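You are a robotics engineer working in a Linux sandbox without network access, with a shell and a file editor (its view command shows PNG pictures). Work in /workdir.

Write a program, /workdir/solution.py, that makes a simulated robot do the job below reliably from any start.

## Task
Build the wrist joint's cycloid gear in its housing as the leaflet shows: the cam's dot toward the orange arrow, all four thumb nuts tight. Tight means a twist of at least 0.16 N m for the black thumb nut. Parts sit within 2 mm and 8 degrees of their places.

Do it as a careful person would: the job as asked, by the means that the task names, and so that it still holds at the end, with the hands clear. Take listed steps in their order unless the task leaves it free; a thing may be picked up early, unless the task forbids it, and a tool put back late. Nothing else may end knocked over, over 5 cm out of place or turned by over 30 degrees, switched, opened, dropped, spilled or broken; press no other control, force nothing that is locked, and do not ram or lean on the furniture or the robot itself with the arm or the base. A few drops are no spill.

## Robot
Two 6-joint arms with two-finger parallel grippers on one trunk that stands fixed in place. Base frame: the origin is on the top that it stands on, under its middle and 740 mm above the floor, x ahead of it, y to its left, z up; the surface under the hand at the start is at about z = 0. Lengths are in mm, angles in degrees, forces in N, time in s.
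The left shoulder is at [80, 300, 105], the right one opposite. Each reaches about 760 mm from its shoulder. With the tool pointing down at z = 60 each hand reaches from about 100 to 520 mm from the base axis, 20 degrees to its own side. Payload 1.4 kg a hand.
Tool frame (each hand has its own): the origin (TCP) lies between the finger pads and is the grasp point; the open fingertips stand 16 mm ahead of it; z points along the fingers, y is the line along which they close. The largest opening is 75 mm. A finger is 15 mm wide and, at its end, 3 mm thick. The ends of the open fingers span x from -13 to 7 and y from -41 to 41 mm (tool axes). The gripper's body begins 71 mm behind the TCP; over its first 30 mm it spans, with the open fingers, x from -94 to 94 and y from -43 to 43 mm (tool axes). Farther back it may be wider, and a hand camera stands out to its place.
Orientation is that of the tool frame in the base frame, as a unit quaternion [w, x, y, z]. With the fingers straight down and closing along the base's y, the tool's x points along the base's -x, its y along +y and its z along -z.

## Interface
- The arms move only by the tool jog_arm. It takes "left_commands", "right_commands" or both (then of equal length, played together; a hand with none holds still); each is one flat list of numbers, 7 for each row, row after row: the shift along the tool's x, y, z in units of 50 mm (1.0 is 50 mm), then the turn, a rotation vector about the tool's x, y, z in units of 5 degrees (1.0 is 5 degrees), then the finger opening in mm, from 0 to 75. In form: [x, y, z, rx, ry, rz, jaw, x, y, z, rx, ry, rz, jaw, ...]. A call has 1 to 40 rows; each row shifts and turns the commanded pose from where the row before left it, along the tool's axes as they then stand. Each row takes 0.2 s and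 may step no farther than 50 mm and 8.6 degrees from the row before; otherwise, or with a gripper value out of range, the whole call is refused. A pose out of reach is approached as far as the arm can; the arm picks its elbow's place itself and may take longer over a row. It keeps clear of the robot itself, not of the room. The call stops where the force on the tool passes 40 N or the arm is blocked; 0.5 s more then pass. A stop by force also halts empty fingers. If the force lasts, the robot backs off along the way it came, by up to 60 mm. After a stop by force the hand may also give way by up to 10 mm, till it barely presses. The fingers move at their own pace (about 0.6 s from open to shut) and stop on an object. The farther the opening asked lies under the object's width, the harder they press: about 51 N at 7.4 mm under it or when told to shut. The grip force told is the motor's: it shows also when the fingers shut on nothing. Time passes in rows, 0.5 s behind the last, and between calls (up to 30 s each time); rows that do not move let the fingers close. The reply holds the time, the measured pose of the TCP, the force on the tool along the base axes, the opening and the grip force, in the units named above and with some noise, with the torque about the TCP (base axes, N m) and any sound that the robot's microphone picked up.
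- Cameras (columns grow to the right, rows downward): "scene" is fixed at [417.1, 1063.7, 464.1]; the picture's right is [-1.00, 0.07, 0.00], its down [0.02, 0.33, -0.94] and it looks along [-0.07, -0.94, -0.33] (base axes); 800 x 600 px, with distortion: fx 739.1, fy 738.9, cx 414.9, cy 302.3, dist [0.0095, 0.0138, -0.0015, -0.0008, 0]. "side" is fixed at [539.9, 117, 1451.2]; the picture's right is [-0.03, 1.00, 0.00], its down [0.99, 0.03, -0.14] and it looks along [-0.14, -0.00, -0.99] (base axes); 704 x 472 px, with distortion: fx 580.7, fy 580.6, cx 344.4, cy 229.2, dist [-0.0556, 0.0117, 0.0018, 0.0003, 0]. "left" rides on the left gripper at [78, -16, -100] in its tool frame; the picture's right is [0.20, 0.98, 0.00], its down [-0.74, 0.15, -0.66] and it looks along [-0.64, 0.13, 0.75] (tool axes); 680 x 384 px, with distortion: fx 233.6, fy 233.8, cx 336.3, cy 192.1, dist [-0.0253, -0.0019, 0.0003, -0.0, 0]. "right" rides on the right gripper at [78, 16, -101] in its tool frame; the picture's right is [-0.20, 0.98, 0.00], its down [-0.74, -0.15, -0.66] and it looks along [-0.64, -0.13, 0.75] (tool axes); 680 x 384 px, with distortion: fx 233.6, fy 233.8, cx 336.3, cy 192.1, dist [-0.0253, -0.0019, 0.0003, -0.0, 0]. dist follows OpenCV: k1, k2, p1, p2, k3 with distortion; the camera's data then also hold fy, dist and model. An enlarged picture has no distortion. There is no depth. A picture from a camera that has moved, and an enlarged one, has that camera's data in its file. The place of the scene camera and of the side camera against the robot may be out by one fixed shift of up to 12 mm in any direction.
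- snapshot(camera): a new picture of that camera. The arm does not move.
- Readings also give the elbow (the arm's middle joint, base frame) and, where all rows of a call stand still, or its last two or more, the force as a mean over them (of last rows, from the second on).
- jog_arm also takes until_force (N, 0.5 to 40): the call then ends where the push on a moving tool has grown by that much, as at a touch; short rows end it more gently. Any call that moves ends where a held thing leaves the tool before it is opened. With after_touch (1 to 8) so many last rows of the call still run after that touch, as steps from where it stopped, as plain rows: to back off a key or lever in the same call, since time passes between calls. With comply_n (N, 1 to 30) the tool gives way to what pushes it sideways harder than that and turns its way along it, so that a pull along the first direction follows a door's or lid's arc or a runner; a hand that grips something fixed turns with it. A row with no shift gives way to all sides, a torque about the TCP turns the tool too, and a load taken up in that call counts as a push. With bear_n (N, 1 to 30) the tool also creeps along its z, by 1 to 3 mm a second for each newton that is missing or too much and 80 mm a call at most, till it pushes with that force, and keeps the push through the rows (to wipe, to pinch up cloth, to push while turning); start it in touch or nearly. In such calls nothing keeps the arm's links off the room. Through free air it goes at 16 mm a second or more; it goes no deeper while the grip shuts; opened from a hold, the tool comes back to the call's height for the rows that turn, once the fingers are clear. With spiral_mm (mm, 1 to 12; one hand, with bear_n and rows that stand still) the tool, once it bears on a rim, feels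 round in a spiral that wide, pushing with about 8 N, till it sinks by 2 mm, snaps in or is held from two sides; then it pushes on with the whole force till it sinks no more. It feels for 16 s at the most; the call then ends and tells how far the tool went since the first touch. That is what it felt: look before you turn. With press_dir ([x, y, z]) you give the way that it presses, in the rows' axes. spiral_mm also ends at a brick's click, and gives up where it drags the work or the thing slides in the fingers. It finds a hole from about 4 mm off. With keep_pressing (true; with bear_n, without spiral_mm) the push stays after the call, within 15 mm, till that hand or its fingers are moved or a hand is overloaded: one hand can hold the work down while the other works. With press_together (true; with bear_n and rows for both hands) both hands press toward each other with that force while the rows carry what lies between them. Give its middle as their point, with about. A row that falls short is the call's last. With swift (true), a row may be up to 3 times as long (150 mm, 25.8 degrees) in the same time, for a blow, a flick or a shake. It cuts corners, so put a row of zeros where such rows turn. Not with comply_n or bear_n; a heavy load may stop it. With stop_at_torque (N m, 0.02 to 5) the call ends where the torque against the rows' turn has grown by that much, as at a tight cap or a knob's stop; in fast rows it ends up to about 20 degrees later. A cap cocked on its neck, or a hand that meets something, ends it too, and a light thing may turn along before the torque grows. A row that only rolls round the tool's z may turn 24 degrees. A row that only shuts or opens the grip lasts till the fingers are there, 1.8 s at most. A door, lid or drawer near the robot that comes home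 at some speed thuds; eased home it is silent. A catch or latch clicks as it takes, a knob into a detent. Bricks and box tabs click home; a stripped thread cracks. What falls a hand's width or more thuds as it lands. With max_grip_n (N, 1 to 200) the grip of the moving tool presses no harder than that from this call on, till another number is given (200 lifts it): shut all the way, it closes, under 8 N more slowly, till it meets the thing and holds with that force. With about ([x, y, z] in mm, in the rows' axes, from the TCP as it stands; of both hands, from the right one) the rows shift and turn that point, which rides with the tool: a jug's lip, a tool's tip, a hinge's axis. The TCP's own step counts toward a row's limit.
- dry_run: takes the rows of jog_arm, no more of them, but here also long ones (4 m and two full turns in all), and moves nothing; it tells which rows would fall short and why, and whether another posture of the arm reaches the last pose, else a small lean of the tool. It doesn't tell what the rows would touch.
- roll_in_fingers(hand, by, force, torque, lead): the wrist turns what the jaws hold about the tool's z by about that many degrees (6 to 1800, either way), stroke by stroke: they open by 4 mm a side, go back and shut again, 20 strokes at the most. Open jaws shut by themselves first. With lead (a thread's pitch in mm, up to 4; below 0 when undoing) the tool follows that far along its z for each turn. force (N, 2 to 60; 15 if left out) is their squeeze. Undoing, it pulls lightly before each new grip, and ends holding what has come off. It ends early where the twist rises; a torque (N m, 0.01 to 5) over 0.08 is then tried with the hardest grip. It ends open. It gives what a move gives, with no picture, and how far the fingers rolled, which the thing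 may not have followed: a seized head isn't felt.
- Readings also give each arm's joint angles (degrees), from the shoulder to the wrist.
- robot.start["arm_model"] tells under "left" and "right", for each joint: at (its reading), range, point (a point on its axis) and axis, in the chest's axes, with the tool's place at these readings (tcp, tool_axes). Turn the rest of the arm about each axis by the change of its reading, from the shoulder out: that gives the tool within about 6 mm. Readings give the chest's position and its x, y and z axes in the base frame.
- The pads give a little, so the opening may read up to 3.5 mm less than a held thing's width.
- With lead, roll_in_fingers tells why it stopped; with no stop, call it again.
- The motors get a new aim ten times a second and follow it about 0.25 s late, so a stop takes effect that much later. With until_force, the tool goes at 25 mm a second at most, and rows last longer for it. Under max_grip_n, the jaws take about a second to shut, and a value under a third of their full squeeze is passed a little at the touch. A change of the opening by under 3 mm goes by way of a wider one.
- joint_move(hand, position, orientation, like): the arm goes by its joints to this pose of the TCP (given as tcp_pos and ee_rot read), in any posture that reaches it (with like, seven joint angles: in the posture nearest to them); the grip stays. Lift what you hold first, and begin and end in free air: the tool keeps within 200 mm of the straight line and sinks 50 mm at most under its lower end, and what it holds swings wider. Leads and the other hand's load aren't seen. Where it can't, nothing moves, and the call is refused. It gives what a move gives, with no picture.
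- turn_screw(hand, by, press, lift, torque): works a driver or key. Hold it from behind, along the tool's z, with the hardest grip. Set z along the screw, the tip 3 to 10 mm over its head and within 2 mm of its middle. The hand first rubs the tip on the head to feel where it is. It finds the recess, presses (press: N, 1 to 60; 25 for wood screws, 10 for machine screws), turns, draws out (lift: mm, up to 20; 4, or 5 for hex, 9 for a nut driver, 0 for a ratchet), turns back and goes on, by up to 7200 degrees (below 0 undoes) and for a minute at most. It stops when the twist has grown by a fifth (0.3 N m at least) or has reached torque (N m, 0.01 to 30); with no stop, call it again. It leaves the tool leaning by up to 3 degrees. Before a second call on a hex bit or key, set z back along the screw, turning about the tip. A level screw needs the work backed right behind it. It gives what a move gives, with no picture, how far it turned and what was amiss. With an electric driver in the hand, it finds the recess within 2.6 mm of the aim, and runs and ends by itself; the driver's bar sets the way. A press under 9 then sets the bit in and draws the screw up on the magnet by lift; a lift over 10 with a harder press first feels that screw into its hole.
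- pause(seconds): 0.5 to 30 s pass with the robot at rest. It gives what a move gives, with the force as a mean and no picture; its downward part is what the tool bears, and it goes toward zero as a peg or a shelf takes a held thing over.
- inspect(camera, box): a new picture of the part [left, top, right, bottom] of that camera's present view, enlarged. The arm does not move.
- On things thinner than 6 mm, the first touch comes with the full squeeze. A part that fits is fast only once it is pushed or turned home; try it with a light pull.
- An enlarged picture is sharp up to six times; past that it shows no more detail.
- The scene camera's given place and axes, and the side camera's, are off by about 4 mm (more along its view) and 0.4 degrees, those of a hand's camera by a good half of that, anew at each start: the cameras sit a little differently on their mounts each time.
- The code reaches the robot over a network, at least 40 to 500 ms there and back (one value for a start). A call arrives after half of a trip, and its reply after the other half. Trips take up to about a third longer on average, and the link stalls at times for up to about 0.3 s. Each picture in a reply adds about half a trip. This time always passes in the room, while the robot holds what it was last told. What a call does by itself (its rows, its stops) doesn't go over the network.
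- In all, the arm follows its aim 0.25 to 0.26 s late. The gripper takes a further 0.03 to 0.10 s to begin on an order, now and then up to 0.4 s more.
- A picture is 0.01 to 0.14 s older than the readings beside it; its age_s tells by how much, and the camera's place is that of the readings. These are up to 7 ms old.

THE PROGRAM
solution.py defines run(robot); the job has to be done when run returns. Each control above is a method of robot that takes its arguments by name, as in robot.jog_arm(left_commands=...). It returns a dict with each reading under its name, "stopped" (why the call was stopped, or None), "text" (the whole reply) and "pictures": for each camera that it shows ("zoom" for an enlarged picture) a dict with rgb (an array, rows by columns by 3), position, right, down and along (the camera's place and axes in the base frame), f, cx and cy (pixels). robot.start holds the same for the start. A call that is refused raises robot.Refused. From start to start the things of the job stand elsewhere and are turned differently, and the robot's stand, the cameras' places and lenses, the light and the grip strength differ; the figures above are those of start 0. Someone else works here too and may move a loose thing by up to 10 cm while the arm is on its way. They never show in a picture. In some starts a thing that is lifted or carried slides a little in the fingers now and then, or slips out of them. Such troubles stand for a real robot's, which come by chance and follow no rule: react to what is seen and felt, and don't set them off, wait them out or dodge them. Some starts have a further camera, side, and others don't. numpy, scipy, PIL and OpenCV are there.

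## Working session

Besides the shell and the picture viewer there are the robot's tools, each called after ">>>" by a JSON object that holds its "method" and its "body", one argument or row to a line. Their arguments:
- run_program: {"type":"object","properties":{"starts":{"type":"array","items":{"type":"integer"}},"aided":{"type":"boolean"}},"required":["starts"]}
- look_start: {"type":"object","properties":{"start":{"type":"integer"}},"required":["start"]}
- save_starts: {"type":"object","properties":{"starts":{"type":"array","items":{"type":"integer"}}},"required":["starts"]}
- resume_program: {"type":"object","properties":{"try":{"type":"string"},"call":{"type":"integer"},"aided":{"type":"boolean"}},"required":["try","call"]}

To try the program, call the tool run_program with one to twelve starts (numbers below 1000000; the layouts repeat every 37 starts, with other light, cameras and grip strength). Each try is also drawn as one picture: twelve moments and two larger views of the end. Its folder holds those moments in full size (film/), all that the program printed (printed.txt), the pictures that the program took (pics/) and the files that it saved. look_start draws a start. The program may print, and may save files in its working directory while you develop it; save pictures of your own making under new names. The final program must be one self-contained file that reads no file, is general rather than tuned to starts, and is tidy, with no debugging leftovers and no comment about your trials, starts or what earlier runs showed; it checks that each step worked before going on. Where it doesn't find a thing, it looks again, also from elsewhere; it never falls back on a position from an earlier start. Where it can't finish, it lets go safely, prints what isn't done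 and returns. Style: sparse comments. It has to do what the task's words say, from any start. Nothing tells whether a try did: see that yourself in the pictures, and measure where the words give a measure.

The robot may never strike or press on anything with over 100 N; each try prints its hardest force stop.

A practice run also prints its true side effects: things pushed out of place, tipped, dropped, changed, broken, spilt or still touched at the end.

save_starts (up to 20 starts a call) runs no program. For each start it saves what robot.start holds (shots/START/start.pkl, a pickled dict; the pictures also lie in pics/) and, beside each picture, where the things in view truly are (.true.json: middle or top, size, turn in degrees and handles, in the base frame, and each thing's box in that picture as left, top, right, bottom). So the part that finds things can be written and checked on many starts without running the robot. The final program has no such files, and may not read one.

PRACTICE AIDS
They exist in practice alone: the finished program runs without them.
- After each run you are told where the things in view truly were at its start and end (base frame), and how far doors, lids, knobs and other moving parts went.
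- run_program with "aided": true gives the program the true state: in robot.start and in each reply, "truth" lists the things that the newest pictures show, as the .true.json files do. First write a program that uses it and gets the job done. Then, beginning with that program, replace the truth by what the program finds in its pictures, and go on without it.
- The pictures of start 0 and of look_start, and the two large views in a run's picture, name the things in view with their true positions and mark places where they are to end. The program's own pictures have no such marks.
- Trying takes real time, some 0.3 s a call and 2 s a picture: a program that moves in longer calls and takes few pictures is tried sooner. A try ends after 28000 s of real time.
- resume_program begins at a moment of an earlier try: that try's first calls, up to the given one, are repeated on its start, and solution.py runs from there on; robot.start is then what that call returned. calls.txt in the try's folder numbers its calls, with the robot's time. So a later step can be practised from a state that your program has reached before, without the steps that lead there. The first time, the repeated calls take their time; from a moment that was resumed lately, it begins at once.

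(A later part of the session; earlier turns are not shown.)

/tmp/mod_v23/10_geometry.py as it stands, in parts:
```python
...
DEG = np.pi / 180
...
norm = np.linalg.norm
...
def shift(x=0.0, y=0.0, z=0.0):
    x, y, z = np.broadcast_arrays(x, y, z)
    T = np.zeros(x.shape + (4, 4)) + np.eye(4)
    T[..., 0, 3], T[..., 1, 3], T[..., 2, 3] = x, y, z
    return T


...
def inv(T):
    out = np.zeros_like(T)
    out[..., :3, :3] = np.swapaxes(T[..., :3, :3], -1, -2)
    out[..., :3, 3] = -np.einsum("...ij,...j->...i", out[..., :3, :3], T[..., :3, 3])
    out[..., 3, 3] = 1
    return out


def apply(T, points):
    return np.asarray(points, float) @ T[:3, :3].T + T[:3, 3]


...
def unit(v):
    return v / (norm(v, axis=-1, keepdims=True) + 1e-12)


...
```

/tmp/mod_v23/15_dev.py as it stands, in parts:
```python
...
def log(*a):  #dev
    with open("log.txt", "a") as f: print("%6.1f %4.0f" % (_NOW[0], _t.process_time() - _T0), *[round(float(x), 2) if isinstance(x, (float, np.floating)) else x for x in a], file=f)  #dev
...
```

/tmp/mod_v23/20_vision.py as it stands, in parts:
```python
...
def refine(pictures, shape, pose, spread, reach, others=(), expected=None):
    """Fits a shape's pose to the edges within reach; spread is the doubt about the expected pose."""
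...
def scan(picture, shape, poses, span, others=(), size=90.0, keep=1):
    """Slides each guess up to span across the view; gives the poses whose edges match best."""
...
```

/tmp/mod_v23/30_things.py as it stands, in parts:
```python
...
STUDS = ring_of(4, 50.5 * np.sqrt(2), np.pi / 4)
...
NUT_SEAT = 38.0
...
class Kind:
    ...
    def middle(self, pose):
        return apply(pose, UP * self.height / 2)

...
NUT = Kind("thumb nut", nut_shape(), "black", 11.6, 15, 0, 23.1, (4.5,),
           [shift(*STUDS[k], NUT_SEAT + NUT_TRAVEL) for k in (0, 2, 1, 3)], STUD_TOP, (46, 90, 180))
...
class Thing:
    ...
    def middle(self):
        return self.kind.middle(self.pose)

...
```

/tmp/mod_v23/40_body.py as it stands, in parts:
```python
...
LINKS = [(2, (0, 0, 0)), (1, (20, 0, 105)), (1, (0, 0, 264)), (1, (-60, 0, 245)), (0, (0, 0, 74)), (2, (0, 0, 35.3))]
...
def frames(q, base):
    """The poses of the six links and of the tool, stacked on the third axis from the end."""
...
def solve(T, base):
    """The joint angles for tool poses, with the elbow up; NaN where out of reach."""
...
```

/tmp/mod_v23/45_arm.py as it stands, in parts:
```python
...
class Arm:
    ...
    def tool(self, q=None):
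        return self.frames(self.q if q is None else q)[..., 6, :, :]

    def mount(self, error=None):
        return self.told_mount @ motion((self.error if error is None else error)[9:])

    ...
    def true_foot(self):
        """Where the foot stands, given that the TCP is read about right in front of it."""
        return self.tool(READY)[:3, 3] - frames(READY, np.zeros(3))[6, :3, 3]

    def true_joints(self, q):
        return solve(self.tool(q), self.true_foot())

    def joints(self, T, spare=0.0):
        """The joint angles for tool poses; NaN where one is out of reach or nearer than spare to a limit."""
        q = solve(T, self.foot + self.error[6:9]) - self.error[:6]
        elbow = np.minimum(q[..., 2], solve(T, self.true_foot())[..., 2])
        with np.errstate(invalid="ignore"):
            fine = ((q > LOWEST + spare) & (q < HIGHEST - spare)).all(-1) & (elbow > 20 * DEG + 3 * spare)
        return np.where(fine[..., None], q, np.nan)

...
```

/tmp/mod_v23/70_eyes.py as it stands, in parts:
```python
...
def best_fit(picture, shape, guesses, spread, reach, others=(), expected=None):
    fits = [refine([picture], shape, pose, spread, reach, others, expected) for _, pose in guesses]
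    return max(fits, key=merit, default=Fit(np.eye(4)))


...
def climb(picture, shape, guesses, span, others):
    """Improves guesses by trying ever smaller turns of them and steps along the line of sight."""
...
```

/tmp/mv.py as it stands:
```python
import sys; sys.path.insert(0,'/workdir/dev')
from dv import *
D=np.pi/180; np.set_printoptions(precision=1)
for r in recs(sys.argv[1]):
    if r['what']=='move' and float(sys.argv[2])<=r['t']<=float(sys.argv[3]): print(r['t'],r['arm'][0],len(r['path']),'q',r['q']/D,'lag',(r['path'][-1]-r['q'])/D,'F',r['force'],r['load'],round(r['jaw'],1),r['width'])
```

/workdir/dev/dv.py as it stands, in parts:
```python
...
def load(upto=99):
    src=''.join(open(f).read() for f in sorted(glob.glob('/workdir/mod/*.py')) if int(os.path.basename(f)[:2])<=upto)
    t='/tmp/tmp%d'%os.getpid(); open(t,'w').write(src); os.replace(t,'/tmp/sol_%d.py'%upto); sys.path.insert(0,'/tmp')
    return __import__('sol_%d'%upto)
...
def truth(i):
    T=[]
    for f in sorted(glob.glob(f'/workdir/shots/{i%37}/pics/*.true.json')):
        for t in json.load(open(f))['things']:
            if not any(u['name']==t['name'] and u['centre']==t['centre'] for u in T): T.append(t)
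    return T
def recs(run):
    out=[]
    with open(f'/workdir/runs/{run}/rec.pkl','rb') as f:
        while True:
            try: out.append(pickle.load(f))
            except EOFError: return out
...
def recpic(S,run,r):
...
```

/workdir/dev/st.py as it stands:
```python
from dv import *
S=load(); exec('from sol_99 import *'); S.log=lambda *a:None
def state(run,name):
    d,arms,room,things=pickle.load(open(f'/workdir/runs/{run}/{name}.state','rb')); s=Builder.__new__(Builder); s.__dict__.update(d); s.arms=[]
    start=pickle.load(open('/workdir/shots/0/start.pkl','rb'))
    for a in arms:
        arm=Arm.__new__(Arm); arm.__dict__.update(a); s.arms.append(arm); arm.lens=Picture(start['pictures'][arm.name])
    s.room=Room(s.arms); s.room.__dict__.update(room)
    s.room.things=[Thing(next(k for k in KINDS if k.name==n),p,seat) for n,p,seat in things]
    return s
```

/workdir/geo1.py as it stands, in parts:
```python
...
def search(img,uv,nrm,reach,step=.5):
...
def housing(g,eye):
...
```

View /workdir/v/a.png

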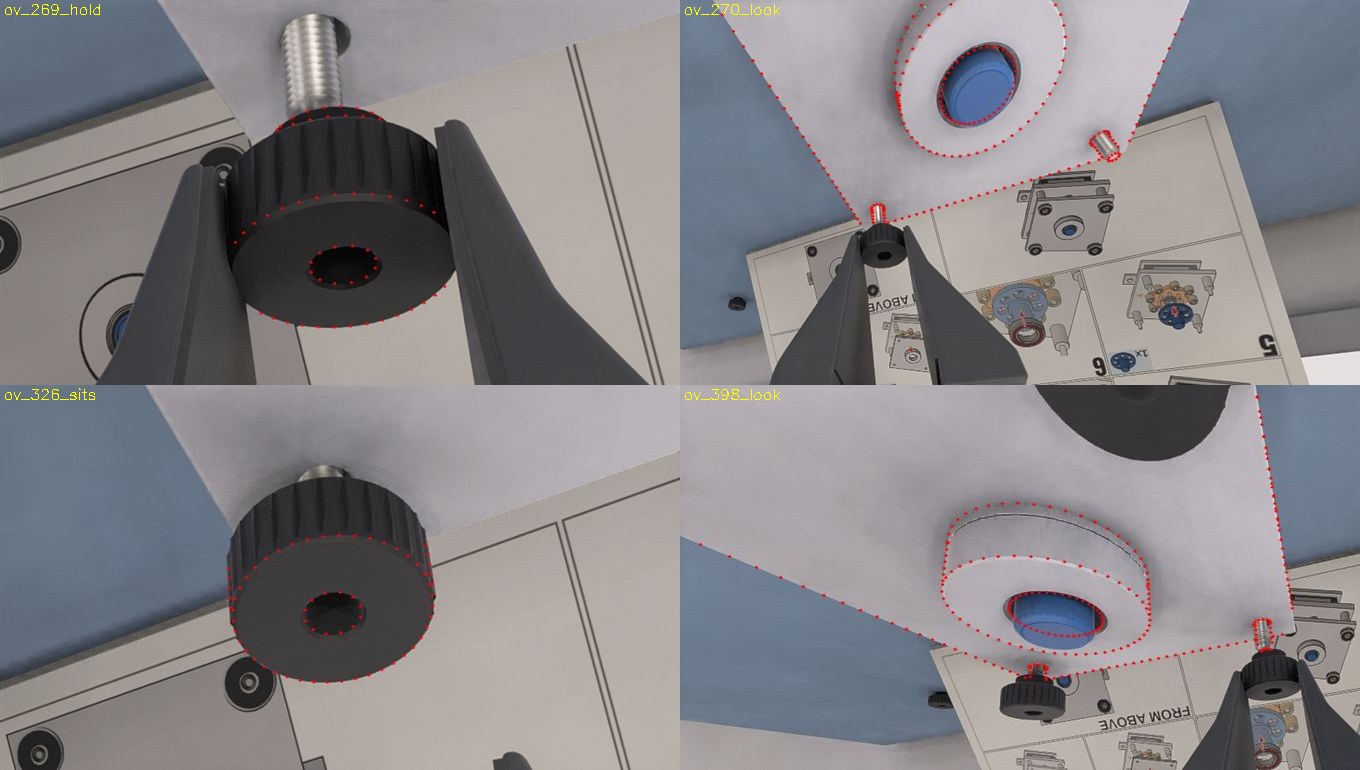

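```bash
cd /workdir; sed -n '125,258p' mod/20_vision.py
```

```text
        self.posts += [(x, y, radius, bottom + z, top + z) for x, y, radius, bottom, top in other.posts]
        self.blocks += [planes @ shift(z=-z) for planes in other.blocks]
        return self

    def hides(self, points, eye):
        hidden = behind_posts(points, eye, self.posts) if self.posts else np.zeros(len(points), bool)
        for planes in self.blocks:
            hidden |= behind_block(points, eye, planes)
        return hidden

    def edges(self, eye):
        rows = self.samples[((eye - self.samples[:, :3]) * self.samples[:, 6:]).sum(1) >= 0]
        points, tangents = [rows[:, :3]], [rows[:, 3:6]]
        for x, y, radius, bottom, top in self.walls:
            toward = eye[:2] - (x, y)
            half = np.arccos(min(1.0, radius / (norm(toward) + 1e-9)))
            z = np.linspace(bottom, top, int(np.clip((top - bottom) / 1.8, 3, 8)) + 2)[1:-1]
            for spot in polar(radius, np.arctan2(toward[1], toward[0]) + np.array([half, -half])) + (x, y):
                points.append(np.c_[np.tile(spot, (len(z), 1)), z])
                tangents.append(np.tile(UP, (len(z), 1)))
        points, tangents = np.vstack(points), np.vstack(tangents)
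        shown = ~self.hides(points, eye)
        return points[shown], tangents[shown]


@dataclass
class Fit:
    pose: np.ndarray
    quality: float = 0.0
    count: int = 0
    information: np.ndarray = None


def unhidden(picture, points, others):
    """Which points (room frame) show in the picture, given the hand and other (shape, pose) pairs."""
    shown = picture.inside(picture.project(points)) & (apply(inv(picture.place), points)[:, 2] > 20)
    if picture.hand:
        others = [*others, (picture.hand[0], picture.place @ picture.hand[1])]
    for shape, pose in others:
        if shown.any():
            back = inv(pose)
            shown[shown] = ~shape.hides(apply(back, points[shown]), apply(back, picture.place[:3, 3]))
    return shown


def outline(picture, shape, pose, others=()):
    """The visible edge samples of a shape: its points, their pixels and the edges' normals there."""
    seen = inv(picture.place) @ pose
    points, tangents = shape.edges(inv(seen)[:3, 3])
    shown = unhidden(picture, apply(pose, points), others)
    points, tangents = points[shown], tangents[shown]
    uv = picture.pixels(apply(seen, points))
    along = unit(picture.pixels(apply(seen, points + 0.1 * tangents)) - uv)
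    return points, uv, np.c_[-along[:, 1], along[:, 0]]


def nearest_edges(picture, uv, normals, reach):
    """How far along each normal the likeliest edge lies, and how strong it is."""
    pitch = max(0.5, reach / 16)
    steps = np.arange(-np.ceil(reach / pitch) - 2, np.ceil(reach / pitch) + 3) * pitch
    strips = []
    for aside in (-1.5, 0, 1.5):
        spots = (uv + aside * normals[:, ::-1] * (1, -1))[:, None] + steps[:, None] * normals[:, None]
        strips.append(cv2.remap(picture.tones(), spots.astype("f"), None, cv2.INTER_CUBIC,
                                borderMode=cv2.BORDER_REPLICATE))
    profile = sum(strips) / 3
    slope = norm(profile[:, 2:] - profile[:, :-2], axis=2) / (2 * pitch)
    crosswise = norm(strips[2] - strips[0], axis=2)[:, 2:-2] / 3
    before, middle, after, steps = slope[:, :-2], slope[:, 1:-1], slope[:, 2:], steps[2:-2]
    peaks = np.where((middle >= before) & (middle > after) & (middle > 1.6 * crosswise), middle, 0)
    best = (np.sqrt(peaks) * np.exp(-(steps / reach) ** 2)).argmax(1)
    a, b, c, strength = (v[np.arange(len(uv)), best] for v in (before, middle, after, peaks))
    return steps[best] + pitch * np.clip(0.5 * (a - c) / np.minimum(a - 2 * b + c, -1e-6), -1, 1), strength


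def refine(pictures, shape, pose, spread, reach, others=(), expected=None):
    """Fits a shape's pose to the edges within reach; spread is the doubt about the expected pose."""
    expected = pose if expected is None else expected
    prior = np.diag(1 / np.square(spread)) if np.ndim(spread) == 1 else np.linalg.inv(spread)
    fit = Fit(pose, information=np.zeros((6, 6)))
    for width in np.r_[np.geomspace(max(reach, 0.7), 0.5, 5), 0.5]:
        rows, total = [], 0
        for picture in pictures:
            points, uv, normals = outline(picture, shape, fit.pose, others)
            if len(points) == 0:
                continue
            seen = inv(picture.place) @ fit.pose
            C = apply(seen, points)
            pixel = np.median(C[:, 2]) / picture.f
            gap, strength = nearest_edges(picture, uv, normals, max(2.0, width / pixel))
            pull = np.c_[normals, -(normals * C[:, :2]).sum(1) / C[:, 2]] @ seen[:3, :3]
            pull *= (pixel * picture.f / C[:, 2])[:, None]
            rows.append(np.c_[np.cross(points, pull), pull, gap * pixel, np.clip(strength / 3, 0, 1) ** 2,
                              np.full(len(gap), np.hypot(0.5 * pixel, 0.1))][strength > 0.7])
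            total += len(points)
        if sum(map(len, rows)) < 8:
            return Fit(fit.pose, count=total, information=np.zeros((6, 6)))
        rows = np.vstack(rows)
        J, gap, trust, noise = rows[:, :6], rows[:, 6], rows[:, 7], rows[:, 8]
        drift, step = step_of(inv(expected) @ fit.pose), np.zeros(6)
        for _ in range(4):
            weight = trust / (2 * noise) ** 2 / (1 + ((gap - J @ step) / np.maximum(noise, width / 4)) ** 2)
            information = J.T @ (J * weight[:, None])
            step = np.linalg.solve(information + prior, J.T @ (weight * gap) - prior @ drift)
        matched = abs(gap - J @ step) < np.maximum(2 * noise, 0.38)
        fit = Fit(fit.pose @ motion(step), matched.sum() / total, total, information)
    return fit


def scan(picture, shape, poses, span, others=(), size=90.0, keep=1):
    """Slides each guess up to span across the view; gives the poses whose edges match best."""
    found = []
    scale = None
    for pose in poses:
        _, uv, normals = outline(picture, shape, pose, others)
        if len(uv) < 12:
            continue
        centre = apply(inv(picture.place), pose[:3, 3])
        if scale is None:
            scale = min(1.0, round(size / max(np.ptp(uv, axis=0).max(), 1.0), 1) + 0.05)
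            pad = int(np.clip(span * picture.f / centre[2] * scale, 2, 120))
            maps = [np.pad(m, pad + 2, constant_values=0.1) for m in picture.edge_maps(scale)]
        cells = np.rint((uv + 0.5) * scale - 0.5).astype(int) + 2
        bins = np.rint(np.arctan2(normals[:, 1], normals[:, 0]) / np.pi * 12).astype(int) % 12
        score = sum(maps[b][v:v + 2 * pad + 1, u:u + 2 * pad + 1] for b, (u, v) in zip(bins, cells)) / (len(uv) + 10)
        for _ in range(keep):
            v, u = np.unravel_index(score.argmax(), score.shape)
            middle = uv.mean(0)
            a, b = picture.rays([middle, middle + (np.array([u, v]) - pad) / scale])
            found.append((float(score[v, u]), shift(*(b - a) * norm(centre)) @ pose))
            score[max(v - 3, 0):v + 4, max(u - 3, 0):u + 4] = 0
    return sorted(found, key=lambda item: -item[0])
```

```bash
cd /workdir; cat > /tmp/b.py <<'E'
import sys; sys.path.insert(0,'/workdir/dev')
from st import *
data=[]
for run in sorted(os.listdir('/workdir/runs')):
    if run[:3]!='023': continue
    H=None; rows=[]; n=0
    for r in recs(run):
        if r.get('what')!='show': continue
        if r['name']=='look': H=r['pose']
        if r['name']=='sits' and r['kind']=='thumb nut':
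            n+=1
            if n>4 and n%5: continue
            p=recpic(S,run,r); fit=refine([p],NUT.shape,r['pose'],[.02,.02,.1,5,5,5],1.0)
            if fit.quality<.9: continue
            c=apply(inv(H),NUT.middle(fit.pose)); eye=apply(inv(H),p.place[:3,3]); stud=STUDS[norm(STUDS-c[:2],axis=1).argmin()]
            d=(c-eye)[:2]; t=(stud-eye[:2])@d/(d@d); side=np.cross(unit(d),c[:2]-stud)
            z=(eye+t*(c-eye))[2]-7.5-NUT_SEAT
            rows.append((t,side,z,norm(c-eye),np.degrees(np.arctan2(norm(d),eye[2]-c[2])),n)); data.append((run,r,H,stud))
    rows=np.array(rows); print(run,len(rows),'scale %.4f sd %.4f side %.2f sd %.2f'%(np.median(rows[:,0]),rows[:,0].std(),np.median(rows[:,1]),rows[:,1].std()),'z first',rows[:3,2],'last',rows[-1,2],'min',rows[:,2].min().round(2),'d',np.median(rows[:,3]).round(),'ang',np.median(rows[:,4]).round())
pickle.dump(data,open('/tmp/nutsits.pkl','wb'))
E
time python3 /tmp/b.py 2>&1 | grep -v Deprec
```

```text
  d=(c-eye)[:2]; t=(stud-eye[:2])@d/(d@d); side=np.cross(unit(d),c[:2]-stud)
023_start37 16 scale 1.0172 sd 0.0056 side -0.27 sd 0.39 z first [5.06 6.75 5.84] last -1.7484357204454852 min -1.75 d 141.0 ang 44.0
023_start45 15 scale 1.0160 sd 0.0037 side 0.87 sd 0.66 z first [5.58 4.69 7.06] last 0.5551571841108256 min -0.61 d 143.0 ang 44.0
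023_start46 14 scale 1.0194 sd 0.0069 side 0.61 sd 0.42 z first [4.64 4.44 4.66] last -0.3969265289145767 min -0.4 d 139.0 ang 42.0
023_start47 16 scale 1.0141 sd 0.0049 side 0.45 sd 0.40 z first [5.68 5.4  5.19] last 1.3435923733758415 min 0.63 d 144.0 ang 61.0
023_start48 18 scale 1.0219 sd 0.0043 side -0.21 sd 0.47 z first [5.5  5.9  5.45] last 0.5803524666945208 min -0.66 d 139.0 ang 58.0
023_start49 2 scale 1.0200 sd 0.0017 side 0.38 sd 0.14 z first [5.12 5.02] last 5.024420058513783 min 5.02 d 162.0 ang 44.0
023_start51 14 scale 1.0133 sd 0.0044 side 0.25 sd 0.50 z first [6.91 5.24 4.35] last 2.599400851483267 min -0.85 d 140.0 ang 45.0
023_start52 14 scale 1.0192 sd 0.0033 side 0.15 sd 0.39 z first [5.31 5.94 5.32] last 1.4768738462767317 min -0.5 d 143.0 ang 38.0
023_start55 3 scale 1.0176 sd 0.0015 side -0.38 sd 0.21 z first [5.14 4.82 7.11] last 7.112351099584231 min 4.82 d 164.0 ang 40.0
023_start64 13 scale 1.0175 sd 0.0070 side -0.48 sd 0.50 z first [ 5.52 11.01  4.98] last -0.2850379018340945 min -1.49 d 141.0 ang 52.0
real	0m54.166s
user	0m44.019s
sys	0m8.931s
```

```bash
cd /workdir; cat > /tmp/c.py <<'E'
import sys,re,glob,collections,json; import numpy as np
D=collections.defaultdict(list); Hd=collections.defaultdict(list)
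for f in sorted(glob.glob('/workdir/runs/023*/log.txt')):
    per=collections.defaultdict(list)
    for l in open(f):
        m=re.search(r' sight (.*?) (left|right) +q \[(.*?)\] moved \[(.*?)\]',l)
        if m:
            q=np.array(m[3].split(),float); v=np.array(m[4].split(),float)
            if q[2]>65: D[m[1]].append(v[5])
        m=re.search(r' hold (.*?) ([\d.]+) (\d+) \[(.*?)\]',l)
        if m and float(m[2])>.85: Hd[m[1]].append(np.array(m[4].split(),float))
for k,v in D.items(): print(k,len(v),np.mean(v).round(2),np.std(v).round(2),np.median(Hd[k],0).round(2))
for t in json.load(open(glob.glob('/workdir/shots/0/pics/*side.true.json')[0]))['things']:
    if 'nut' in t['name']: print(t)
E
python3 /tmp/c.py
```

```text
cam 9 1.95 2.26 [-0.4  -0.03 -0.18]
roller 69 0.4 1.85 [ 0.1  -0.08 -0.33]
disc 10 0.86 1.68 [0.01 0.04 0.1 ]
flange 8 1.53 2.66 [ 0.06 -0.11 -0.24]
bearing 7 -0.23 1.56 [ 0.11  0.01 -0.08]
cover 8 -0.1 2.74 [ 0.1  -0.22 -0.12]
thumb nut 53 2.36 1.81 [0.29 0.1  0.03]
{'name': 'black thumb nut', 'centre': [81.0, 27.0, 8.0], 'size': [23.0, 23.0, 15.0], 'yaw': -90.0, 'tilt': 0, 'foot_top_z': [0.0, 15.0], 'box': [310, 122, 320, 132]}
{'name': 'black thumb nut', 'centre': [86.0, -72.0, 8.0], 'size': [23.0, 23.0, 15.0], 'yaw': 84.0, 'tilt': 0, 'foot_top_z': [0.0, 15.0], 'box': [271, 122, 281, 133]}
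{'name': 'black thumb nut', 'centre': [232.0, -201.0, 8.0], 'size': [23.0, 23.0, 15.0], 'yaw': -112.0, 'tilt': 0, 'foot_top_z': [0.0, 15.0], 'box': [217, 177, 227, 187]}
```

```bash
cd /workdir; grep "calib" runs/023_start49/log.txt runs/023_start55/log.txt runs/019_start32/log.txt | cut -c1-170; python3 /tmp/mv.py 023_start49 1346 1377 | cut -c1-190; awk '/STATE cover/{f=1} f' runs/023_start49/log.txt | grep  "LOST\|PLAN\|TROUBLE\|!\|hook\|pulled\|press\|sight\|SITS" | cut -c1-190 | awk '$1<1347' | tail -52
```

```text
runs/023_start49/log.txt: 145.1   88 calib right [ 0.    0.29 -0.8  -6.93  2.33  1.24] [-28.73   5.8    1.55] [-0.28  0.31 -0.34] [ 1.12  2.54 -3.85] chi [36.52  3.17  6.
runs/023_start49/log.txt: 185.3  103 calib left [-0.13  0.4   0.04 -1.98 -0.8   1.65] [-7.93  1.03 -0.32] [0.   0.02 0.43] [-1.28  0.09  4.91] chi [ 3.49  6.48 13.01  3.0
runs/023_start55/log.txt:  52.6   25 calib right [-0.    0.82 -1.09  1.94 -1.02 -2.02] [ 4.34 -1.41 -4.53] [-0.27 -0.12  0.29] [-3.88 -1.98 -1.69] chi [3.87 6.66 6.8  4.6
runs/023_start55/log.txt:  95.9   43 calib left [-0.05  0.84  0.08 -0.19 -0.63 -1.63] [-3.62  2.61  1.32] [-0.05 -0.05 -0.16] [ 3.81  1.56 -1.9 ] chi [11.88  4.51  4.02  
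runs/019_start32/log.txt:  44.7   19 calib right [0.   0.18 0.12 0.68 0.64 0.68] [ 2.44  1.33 -0.42] [-0.04  0.07 -0.18] [0.42 0.27 0.8 ] chi [7.49 6.47 5.54 4.36 7.51 0.
runs/019_start32/log.txt:  83.5   35 calib left [ 0.26  0.6  -1.41  0.08  0.06  0.18] [-3.58  0.85 -4.74] [-0.06 -0.22  0.3 ] [-0.38 -1.1   0.98] chi [9.33 7.65 3.1  2.25
1347.0 r 5 q [  5.3  20.3  69.   64.   10.5 -90.4] lag [ 0.3 -0.6  0.6 -0.   0.4 -0.2] F [0.3 0.6 0.3] None 0.0 0.1
1354.5 r 17 q [  7.2  72.4  35.6  11.2 -21.7 -99.6] lag [ 0.2  1.1 -0.2  1.7 -0.2 -0.3] F [ 3.4  0.9 -1.8] None 0.0 0.1
1358.5 r 2 q [  7.2  72.7  36.6  11.8 -22.1 -99.7] lag [ 0.2  0.8 -1.1  1.1  0.2 -0.2] F [ 4.7  0.9 -0.3] None 0.0 0.1
1362.5 r 13 q [   7.2   84.7   22.7   19.1  -22.  -100. ] lag [ 0.1 -2.7  0.8 -2.1  0.1 -0.2] F [ 4.2  1.  -2. ] None 0.0 0.1
1363.8 r 3 q [   7.3   78.2   25.8   13.2  -21.9 -100.2] lag [ 0.1  1.4 -1.6  1.9 -0.1 -0. ] F [-3.2  0.1 -0.3] None 0.0 0.1
1365.3 r 4 q [   7.3   81.9   22.9   17.3  -21.9 -100. ] lag [ 0.   0.4 -0.6  0.7 -0.1 -0. ] F [ 2.3 -0.5  0.5] None 0.0 0.1
1368.8 r 7 q [   7.2   78.4   29.7   11.2  -22.2 -100. ] lag [ 0.1  2.5 -2.7  2.6 -0.   0. ] F [-5.8 -0.4  0.1] None 0.0 0.1
1370.6 r 6 q [   7.4   82.9   25.2   15.3  -22.  -100. ] lag [-0.1  0.9 -2.   1.4 -0.   0. ] F [-3.1 -0.8  0.7] None 0.0 0.1
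1372.3 r 2 q [  7.2  79.2  28.1  12.6 -22.1 -99.9] lag [ 0.   4.  -5.2  3.8  0.  -0. ] F [-5.5 -1.1  1.4] None 0.0 0.1
1376.8 r 9 q [  7.1  72.6  36.9   7.7 -22.2 -98.9] lag [-0.1  2.2 -1.3  0.9 -0.3  0. ] F [-3.9 -0.7  0.8] None 0.0 0.1
1085.4  247 sight thumb nut right  q [ 57.22  10.   108.14  51.15   0.42   6.86] moved [0.   0.   0.   7.35 3.25 2.92] lag [ 0.08 -0.06  0.12  0.28 -0.03  0.31]
1110.3  249 SITS thumb nut [-0.35 -0.82 -0.   -0.96  0.28 -0.19]
1110.3  249 PLAN thumb nut 2 1.95 True 10.0
1114.5  250 sight thumb nut right  q [ -6.47   8.46 109.97  50.76  -1.2    2.58] moved [ 0.    0.    0.   -0.46 -0.23  3.21] lag [-0.05 -0.25  0.35  0.19  0.1  -0.04]
1175.2  255 TROUBLE the right arm cannot reach there
1175.2  256 PLAN thumb nut 3 inf False 10.0
1181.7  257 LOST thumb nut [ 766.44 -189.05    0.  ]
1181.7  259 PLAN thumb nut 3 inf False 10.0
1193.3  262 LOST thumb nut [ 764.87 -207.13    4.33]
1193.3  263 PLAN thumb nut 3 inf False 10.0
1204.7  265   ! stopped in row 33 (right hand): the arm was blocked; the commanded pose is now the measured one
1205.6  265 TROUBLE the right arm was stopped: stopped in row 33 (right hand): the arm was blocked; the commanded pose is now the measured one
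1205.6  265 PLAN thumb nut 3 inf False 10.0
1209.3  267 PLAN thumb nut 3 inf False 10.0
1209.3  267 LOST thumb nut [ 780.04 -184.95    0.  ]
1209.3  267 TROUBLE no thumb nut can be got at
1216.2  269 PLAN thumb nut 3 inf False 10.0
1223.8  271 sight thumb nut right  q [  7.97  72.71  37.01  12.31 -17.05 -97.66] moved [0.   0.   0.   7.74 4.2  3.89] lag [ 0.06 -0.36  0.92 -1.3  -0.29 -0.11]
1231.8  271   hook 113.0 [11.44  0.36 -5.45] [  8.39  79.35  29.14  13.28 -17.09 -97.48]
1231.8  271 TROUBLE the right arm cannot reach there
1234.2  271 PLAN thumb nut 3 inf False 10.0
1237.7  272 LOST thumb nut [ 774.03 -185.48    0.  ]
1263.2  278 PLAN thumb nut 3 inf False 10.0
1271.5  279 sight thumb nut right  q [  7.94  72.35  36.48  12.35 -17.36 -97.41] moved [ 0.    0.   -0.    7.31  3.91  3.51] lag [ 0.1  -0.28  2.01 -1.63  0.01 -0.37]
1278.1  280   hook 113.0 [10.53  2.16  0.23] [  8.52  77.74  31.16  11.64 -16.59 -97.8 ]
1278.1  280 TROUBLE the right arm cannot reach there
1278.1  280 PLAN thumb nut 3 inf False 10.0
1281.3  281 sight thumb nut right  q [  7.38  75.5   31.23  15.18 -21.64 -99.87] moved [ 0.    0.    0.   10.88 -1.68  4.  ] lag [-0.19 -0.01  0.05 -0.   -0.32 -0.08]
1281.3  281 TROUBLE the right arm cannot reach there
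1281.3  282 PLAN thumb nut 3 inf False 10.0
1281.3  282 LOST thumb nut [ 783.96 -187.46    0.  ]
1281.3  282 TROUBLE no thumb nut can be got at
1293.0  286 PLAN thumb nut 3 inf False 10.0
1299.6  288 sight thumb nut right  q [  8.42  72.58  36.12  12.94 -16.74 -97.57] moved [0.   0.   0.   8.22 0.7  3.9 ] lag [-0.29 -0.72  2.8  -2.42 -0.62 -0.21]
1305.0  288   hook 113.0 [ 9.58  2.51 -0.95] [  8.18  79.39  28.66  13.22 -17.43 -97.97]
1305.0  288 TROUBLE the right arm cannot reach there
1305.0  289 PLAN thumb nut 3 inf False 10.0
1308.2  290 LOST thumb nut [ 773.39 -187.76    0.  ]
1308.2  291 PLAN thumb nut 3 inf False 10.0
1308.2  291 LOST thumb nut [ 785.92 -187.02    0.  ]
1308.2  291 TROUBLE no thumb nut can be got at
1319.7  295 PLAN thumb nut 3 inf False 10.0
1326.2  297 sight thumb nut right  q [  7.68  71.94  36.61  12.26 -21.68 -99.63] moved [ 0.    0.   -0.    9.78 -3.78  3.46] lag [-0.25 -0.35  2.67 -1.2  -0.21 -0.29]
1329.9  297   hook 113.0 [ 7.49  0.78 -0.91] [   6.99   78.49   29.88   12.83  -22.34 -100.01]
1329.9  297 TROUBLE the right arm cannot reach there
1329.9  297 PLAN thumb nut 3 inf False 10.0
1333.0  299 sight thumb nut right  q [  7.1   76.32  29.58  16.15 -22.12 -99.83] moved [ 0.    0.   -0.   11.86  2.89  4.  ] lag [-0.14 -0.9   1.84 -1.05  0.18 -0.11]
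1333.0  299 TROUBLE the right arm cannot reach there
1333.0  300 PLAN thumb nut 3 inf False 10.0
1333.0  300 LOST thumb nut [ 785.34 -186.04    0.  ]
1333.0  300 LOST thumb nut [ 785.36 -186.07    0.  ]
1333.0  300 TROUBLE no thumb nut can be got at
```

```bash
cd /workdir; cat > /tmp/c.py <<'E'
import sys,re,glob,collections,json; import numpy as np
D=collections.defaultdict(list); T=[]
for f in sorted(glob.glob('/workdir/runs/023*/log.txt')):
    for l in open(f):
        m=re.search(r' SEATED (.*?) \d+ \[(.*?)\]',l)
        if m: v=np.array(m[2].split(),float); D[m[1]].append(np.hypot(*v[:2]))
        m=re.search(r' NUT (\S+) .*True',l)
        if m: T.append(float(m[1]))
for k,v in D.items(): print(k,len(v),np.sort(v)[-6:].round(1))
print(np.sort(T))
E
python3 /tmp/c.py
```

```text
cam 10 [0.7 1.  1.1 1.2 1.6 2. ]
roller 80 [1.4 1.4 1.4 1.4 1.5 1.7]
disc 10 [0.6 0.7 0.8 0.8 1.2 1.7]
flange 10 [1.  1.  1.2 1.4 1.9 2.3]
bearing 10 [0.8 0.9 1.  1.1 1.2 1.9]
cover 10 [0.4 0.5 0.6 1.1 1.2 1.3]
thumb nut 44 [4.2 4.4 5.1 5.5 6.4 7.1]
[-0.95 -0.17 -0.12 -0.03  0.03  0.03  0.09  0.11  0.13  0.19  0.27  0.27
  0.33  0.46  0.46  0.5   0.51  0.55  0.55  0.59  0.59  0.62  0.63  0.64
  0.67  0.69  0.74  0.76  0.87  0.87  1.14  1.57]
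```

```bash
cd /workdir; cat > /tmp/b.py <<'E'
import sys; sys.path.insert(0,'/workdir/dev')
from st import *
for run,t0 in (('023_start49',1000),):
    s=state(run,'cover'); arm=s.arms[1]; print('true foot',arm.true_foot(),'housing',s.room.housing[:3,3]); q=None
    for r in recs(run):
        if r['t']<t0: continue
        if r['what']=='move' and r['arm']=='right': q=r['q']
        if r['what']=='show' and r['name']=='thumb nut_0' and q is not None and r['pose'][0,3]>740 and abs(r['pose'][1,3]+185)<15:
            p=recpic(S,run,r); f=best_fit(p,NUT.shape,climb(p,NUT.shape,scan(p,NUT.shape,[r['pose']],8)[:2],3,[]),[.02,.02,.1,9,9,9],1.0)
            if f.quality<.8: continue
            c=NUT.middle(f.pose); eye=p.place[:3,3]; c=eye+(c-eye)*1.017
            d=c-(768,-186,7.6); T=shift(*-d)@arm.tool(q)
            print(r['t'],(q/DEG).round(0),'model el %.0f'%(arm.true_joints(q)[2]/DEG),'seen',(solve(T,arm.true_foot())[1:4]/DEG).round(0),d.round(1),round(f.quality,2))
E
python3 /tmp/b.py
```

```text
true foot [  59.05 -304.26   16.68] housing [376.13 -65.94  56.  ]
1193.3 [ 5. 66. 45. 12.  7. 93.] model el 64 seen [58. 65. -7.] [ 2.9 -1.4  3. ] 1.0
1209.3 [   7.   73.   35.   12.  -22. -100.] model el 58 seen [ 60.  65. -12.] [13.2  3.2  2.3] 1.0
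1216.2 [  3.   5.  91.  66.  -6. -97.] model el 100 seen [ -1. 101.  56.] [ 3.  -1.1  0.6] 0.99
1223.8 [  8.  73.  36.  12. -17. -98.] model el 58 seen [ 61.  62. -10.] [7.3 2.7 2.5] 0.99
1231.8 [  8.  79.  29.  13. -17. -97.] model el 55 seen [ 63.  65. -14.] [18.8  3.1 -2.7] 0.97
1263.2 [ -3.  19.  75.  71. -12.  49.] model el 87 seen [11. 88. 58.] [ 2.  -3.6  1.2] 0.98
1271.5 [  8.  72.  38.  12. -17. -97.] model el 59 seen [ 61.  63. -10.] [6.2 2.3 2. ] 1.0
1278.1 [  8.  77.  32.  11. -17. -98.] model el 56 seen [ 62.  66. -16.] [16.8  4.4  2.6] 0.99
1281.3 [   7.   75.   32.   14.  -22. -100.] model el 56 seen [ 60.  66. -12.] [17.1  0.5  2.9] 0.99
1293.0 [ 10.  25.  81.  49.   8. -88.] model el 92 seen [19. 92. 36.] [ 0.7 -0.6  1.8] 0.96
1299.6 [  8.  72.  37.  12. -17. -98.] model el 59 seen [ 61.  62. -10.] [6.6 0.2 2.4] 0.99
1305.0 [  8.  79.  31.  12. -18. -98.] model el 55 seen [ 64.  65. -15.] [16.2  2.8  1.9] 0.99
1308.2 [   7.   75.   31.   15.  -22. -100.] model el 56 seen [ 60.  67. -13.] [19.   0.9  5.2] 1.0
1319.7 [ 19.  31.  65.  62.   3. -58.] model el 78 seen [24. 78. 49.] [0.4 2.  1. ] 0.94
1326.2 [   8.   72.   37.   11.  -22. -100.] model el 59 seen [ 61.  63. -10.] [ 6.5 -1.   1.8] 0.99
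1329.9 [   7.   78.   31.   12.  -22. -100.] model el 56 seen [ 64.  64. -14.] [14.   0.   1.4] 1.0
1333.0 [   7.   75.   32.   15.  -22. -100.] model el 56 seen [ 60.  67. -12.] [18.6  2.1  3.1] 0.99
1333.0 [   7.   75.   32.   15.  -22. -100.] model el 56 seen [ 60.  67. -12.] [18.5  2.1  3.2] 1.0
1347.0 [  5.  20.  69.  64.  11. -90.] model el 82 seen [13. 82. 51.] [1.2 1.8 1.7] 0.97
1358.5 [   7.   73.   37.   12.  -22. -100.] model el 58 seen [ 61.  64. -11.] [9.1 2.4 2.4] 1.0
1365.3 [   7.   82.   23.   17.  -22. -100.] model el 53 seen [ 59.  74. -18.] [38.7  6.5  3. ] 0.99
1376.8 [  7.  73.  37.   8. -22. -99.] model el 59 seen [ 59.  68. -17.] [17.   1.2  3.2] 0.98
1383.1 [   8.   28.   80.   58.    6. -103.] model el 91 seen [21. 93. 44.] [5.2 1.6 2. ] 0.95
1390.5 [   7.   74.   33.   14.  -22. -100.] model el 57 seen [ 60.  66. -12.] [16.5  0.7  2.6] 0.99
1397.9 [ 18.  19.  86.  60.   8. -79.] model el 95 seen [12. 97. 48.] [5.4 2.7 0.9] 0.98
1406.0 [   7.   74.   33.   14.  -22. -100.] model el 57 seen [ 60.  65. -12.] [15.5  0.7  2.5] 0.99
1412.7 [ -9.  16.  86.  56. -15. -90.] model el 97 seen [ 8. 99. 44.] [8.2 1.1 2.2] 0.96
1416.7 [ -2.  22.  75.  69. -13. -71.] model el 87 seen [13. 90. 55.] [8.1 2.7 1. ] 0.97
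1423.4 [   7.   74.   34.   14.  -22. -100.] model el 57 seen [ 60.  66. -12.] [14.9  3.8  2.5] 0.98
```

```bash
cd /workdir; cat > /tmp/b.py <<'E'
import sys; sys.path.insert(0,'/workdir/dev')
from st import *
out=[]
for run,t0,xy in (('023_start49',1000,(768,-186,7.6)),):
    s=state(run,'cover'); arm=s.arms[1]; q=None
    for r in recs(run):
        if r['t']<t0: continue
        if r['what']=='move' and r['arm']=='right': q=r['q']; aim=r['path'][-1]
        if r['what']=='show' and r['name']=='thumb nut_0' and q is not None and r['pose'][0,3]>740 and abs(r['pose'][1,3]+185)<15:
            p=recpic(S,run,r); f=best_fit(p,NUT.shape,climb(p,NUT.shape,scan(p,NUT.shape,[r['pose']],8)[:2],3,[]),[.02,.02,.1,9,9,9],1.0)
            if f.quality<.8: continue
            c=NUT.middle(f.pose); eye=p.place[:3,3]; c=eye+(c-eye)*1.017
            qq=arm.joints(p.place@inv(arm.mount()))
            out.append((r['t'],q if np.isnan(qq).any() else qq,aim,c-xy))
pickle.dump((out,arm.error),open('/tmp/far49.pkl','wb'))
E
python3 /tmp/b.py; cat > /tmp/c.py <<'E'
import sys; sys.path.insert(0,'/workdir/dev')
from st import *
out,e=pickle.load(open('/tmp/far49.pkl','rb')); foot=np.array([60,-300,0.])
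def jac(q):
    F=frames(q,foot); ax=np.array([F[k,:3,LINKS[k][0]] for k in range(6)]); return np.r_[np.cross(ax,F[6,:3,3]-F[:6,:3,3]).T,ax.T]
for t,q,aim,d in out:
    A=frames(q+e[:6],foot+e[6:9])[6]; row=[]
    for qq in (q,q+e[:6],aim):
        J=jac(qq); dq=np.linalg.solve(J,np.r_[e[6:9],0,0,0]); B=frames(q+e[:6]+dq,foot)[6]; row.append((A-B)[[0,2],3].round(1))
    print(t,(q/DEG)[1:4].round(0),d.round(1),*row)
E
python3 /tmp/c.py; cat > /tmp/l.py <<'E'
import sys; sys.path.insert(0,'/workdir/dev')
from dv import *
rows=[]
for i in range(37):
    T=truth(i); d=sorted(((min(np.hypot(t['centre'][0]-60,t['centre'][1]-y) for y in (300,-300)),t['name']) for t in T if 'housing' not in t['name'] and 'leaflet' not in t['name']),reverse=True)
    if d[0][0]>640: rows.append((round(d[0][0]),i,[(round(a),n.split()[-1]) for a,n in d if a>640]))
for r in sorted(rows,reverse=True): print(r[1],r[2])
E
python3 /tmp/l.py
```

```text
1193.3 [66. 45. 12.] [ 2.9 -1.4  3. ] [9.4 1.7] [10.6  1.8] [9.5 1.7]
1209.3 [74. 34. 13.] [13.2  3.2  2.3] [24.9  3.2] [28.   3.6] [28.5  4. ]
1216.2 [ 6. 90. 67.] [ 3.  -1.1  0.6] [0.1 1.6] [0.1 1.7] [0.1 1.4]
1223.8 [73. 37. 12.] [7.3 2.7 2.5] [18.1  2.1] [20.3  2.3] [15.7  1.9]
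1231.8 [79. 29. 13.] [18.8  3.1 -2.7] [42.5  2.3] [48.5  2.6] [42.8  2.3]
1263.2 [19. 75. 71.] [ 2.  -3.6  1.2] [0.6 1.9] [0.8 2. ] [0.8 2.3]
1271.5 [72. 36. 12.] [6.2 2.3 2. ] [18.9  2.4] [21.2  2.7] [13.7  2.2]
1278.1 [78. 31. 12.] [16.8  4.4  2.6] [33.   2.3] [37.4  2.5] [27.7  1.8]
1281.3 [75. 31. 15.] [17.1  0.5  2.9] [32.6  3.6] [36.9  4.1] [32.3  3.6]
1293.0 [25. 80. 49.] [ 0.7 -0.6  1.8] [0.8 1.7] [1.  1.8] [0.6 1.3]
1299.6 [73. 36. 13.] [6.6 0.2 2.4] [19.5  2.5] [21.8  2.7] [12.3  2. ]
1305.0 [79. 29. 13.] [16.2  2.8  1.9] [45.3  2.6] [51.9  3. ] [26.5  1.6]
1308.2 [75. 31. 15.] [19.   0.9  5.2] [32.5  4. ] [36.9  4.5] [32.3  4.2]
1319.7 [31. 65. 62.] [0.4 2.  1. ] [1.3 2.1] [1.5 2.2] [1.2 1.8]
1326.2 [72. 37. 12.] [ 6.5 -1.   1.8] [18.7  2.5] [21.   2.8] [12.2  2.2]
1329.9 [78. 30. 13.] [14.   0.   1.4] [39.   2.5] [44.4  2.8] [28.8  2.2]
1333.0 [76. 30. 16.] [18.6  2.1  3.1] [39.9  4.4] [45.5  4.9] [29.1  3.2]
1333.0 [76. 30. 16.] [18.5  2.1  3.2] [39.9  4.4] [45.5  4.9] [29.1  3.3]
1347.0 [21. 69. 64.] [1.2 1.8 1.7] [0.7 2.1] [0.9 2.2] [0.5 1.5]
1358.5 [73. 36. 13.] [9.1 2.4 2.4] [20.9  2.5] [23.4  2.8] [21.1  2.6]
1365.3 [83. 20. 19.] [38.7  6.5  3. ] [229.8  11.7] [293.8  14.4] [129.9   7.1]
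1376.8 [75. 36.  8.] [17.   1.2  3.2] [20.   1.6] [22.4  1.8] [21.8  1.6]
1383.1 [28. 79. 58.] [5.2 1.6 2. ] [1.  1.7] [1.2 1.8] [1.1 1.4]
1390.5 [75. 32. 15.] [16.5  0.7  2.6] [30.2  3.5] [34.2  3.9] [24.8  3.1]
1397.9 [19. 85. 60.] [5.4 2.7 0.9] [0.4 1.6] [0.5 1.6] [0.5 1.3]
1406.0 [75. 32. 15.] [15.5  0.7  2.5] [28.3  3.4] [31.9  3.8] [22.6  3. ]
1412.7 [16. 87. 56.] [8.2 1.1 2.2] [0.5 1.6] [0.5 1.7] [0.6 1.4]
1416.7 [22. 75. 69.] [8.1 2.7 1. ] [0.8 1.8] [1. 2.] [0.7 1.7]
1423.4 [74. 33. 14.] [14.9  3.8  2.5] [27.7  3.4] [31.3  3.8] [23.   3.1]
18 [(732, 'nut')]
28 [(720, 'bearing')]
21 [(711, 'nut')]
34 [(706, 'disc')]
23 [(703, 'nut'), (669, 'bearing')]
27 [(694, 'bearing')]
9 [(688, 'flange')]
0 [(673, 'roller')]
7 [(669, 'nut')]
19 [(668, 'roller')]
10 [(660, 'disc')]
11 [(658, 'roller')]
32 [(650, 'nut')]
6 [(641, 'disc')]
```

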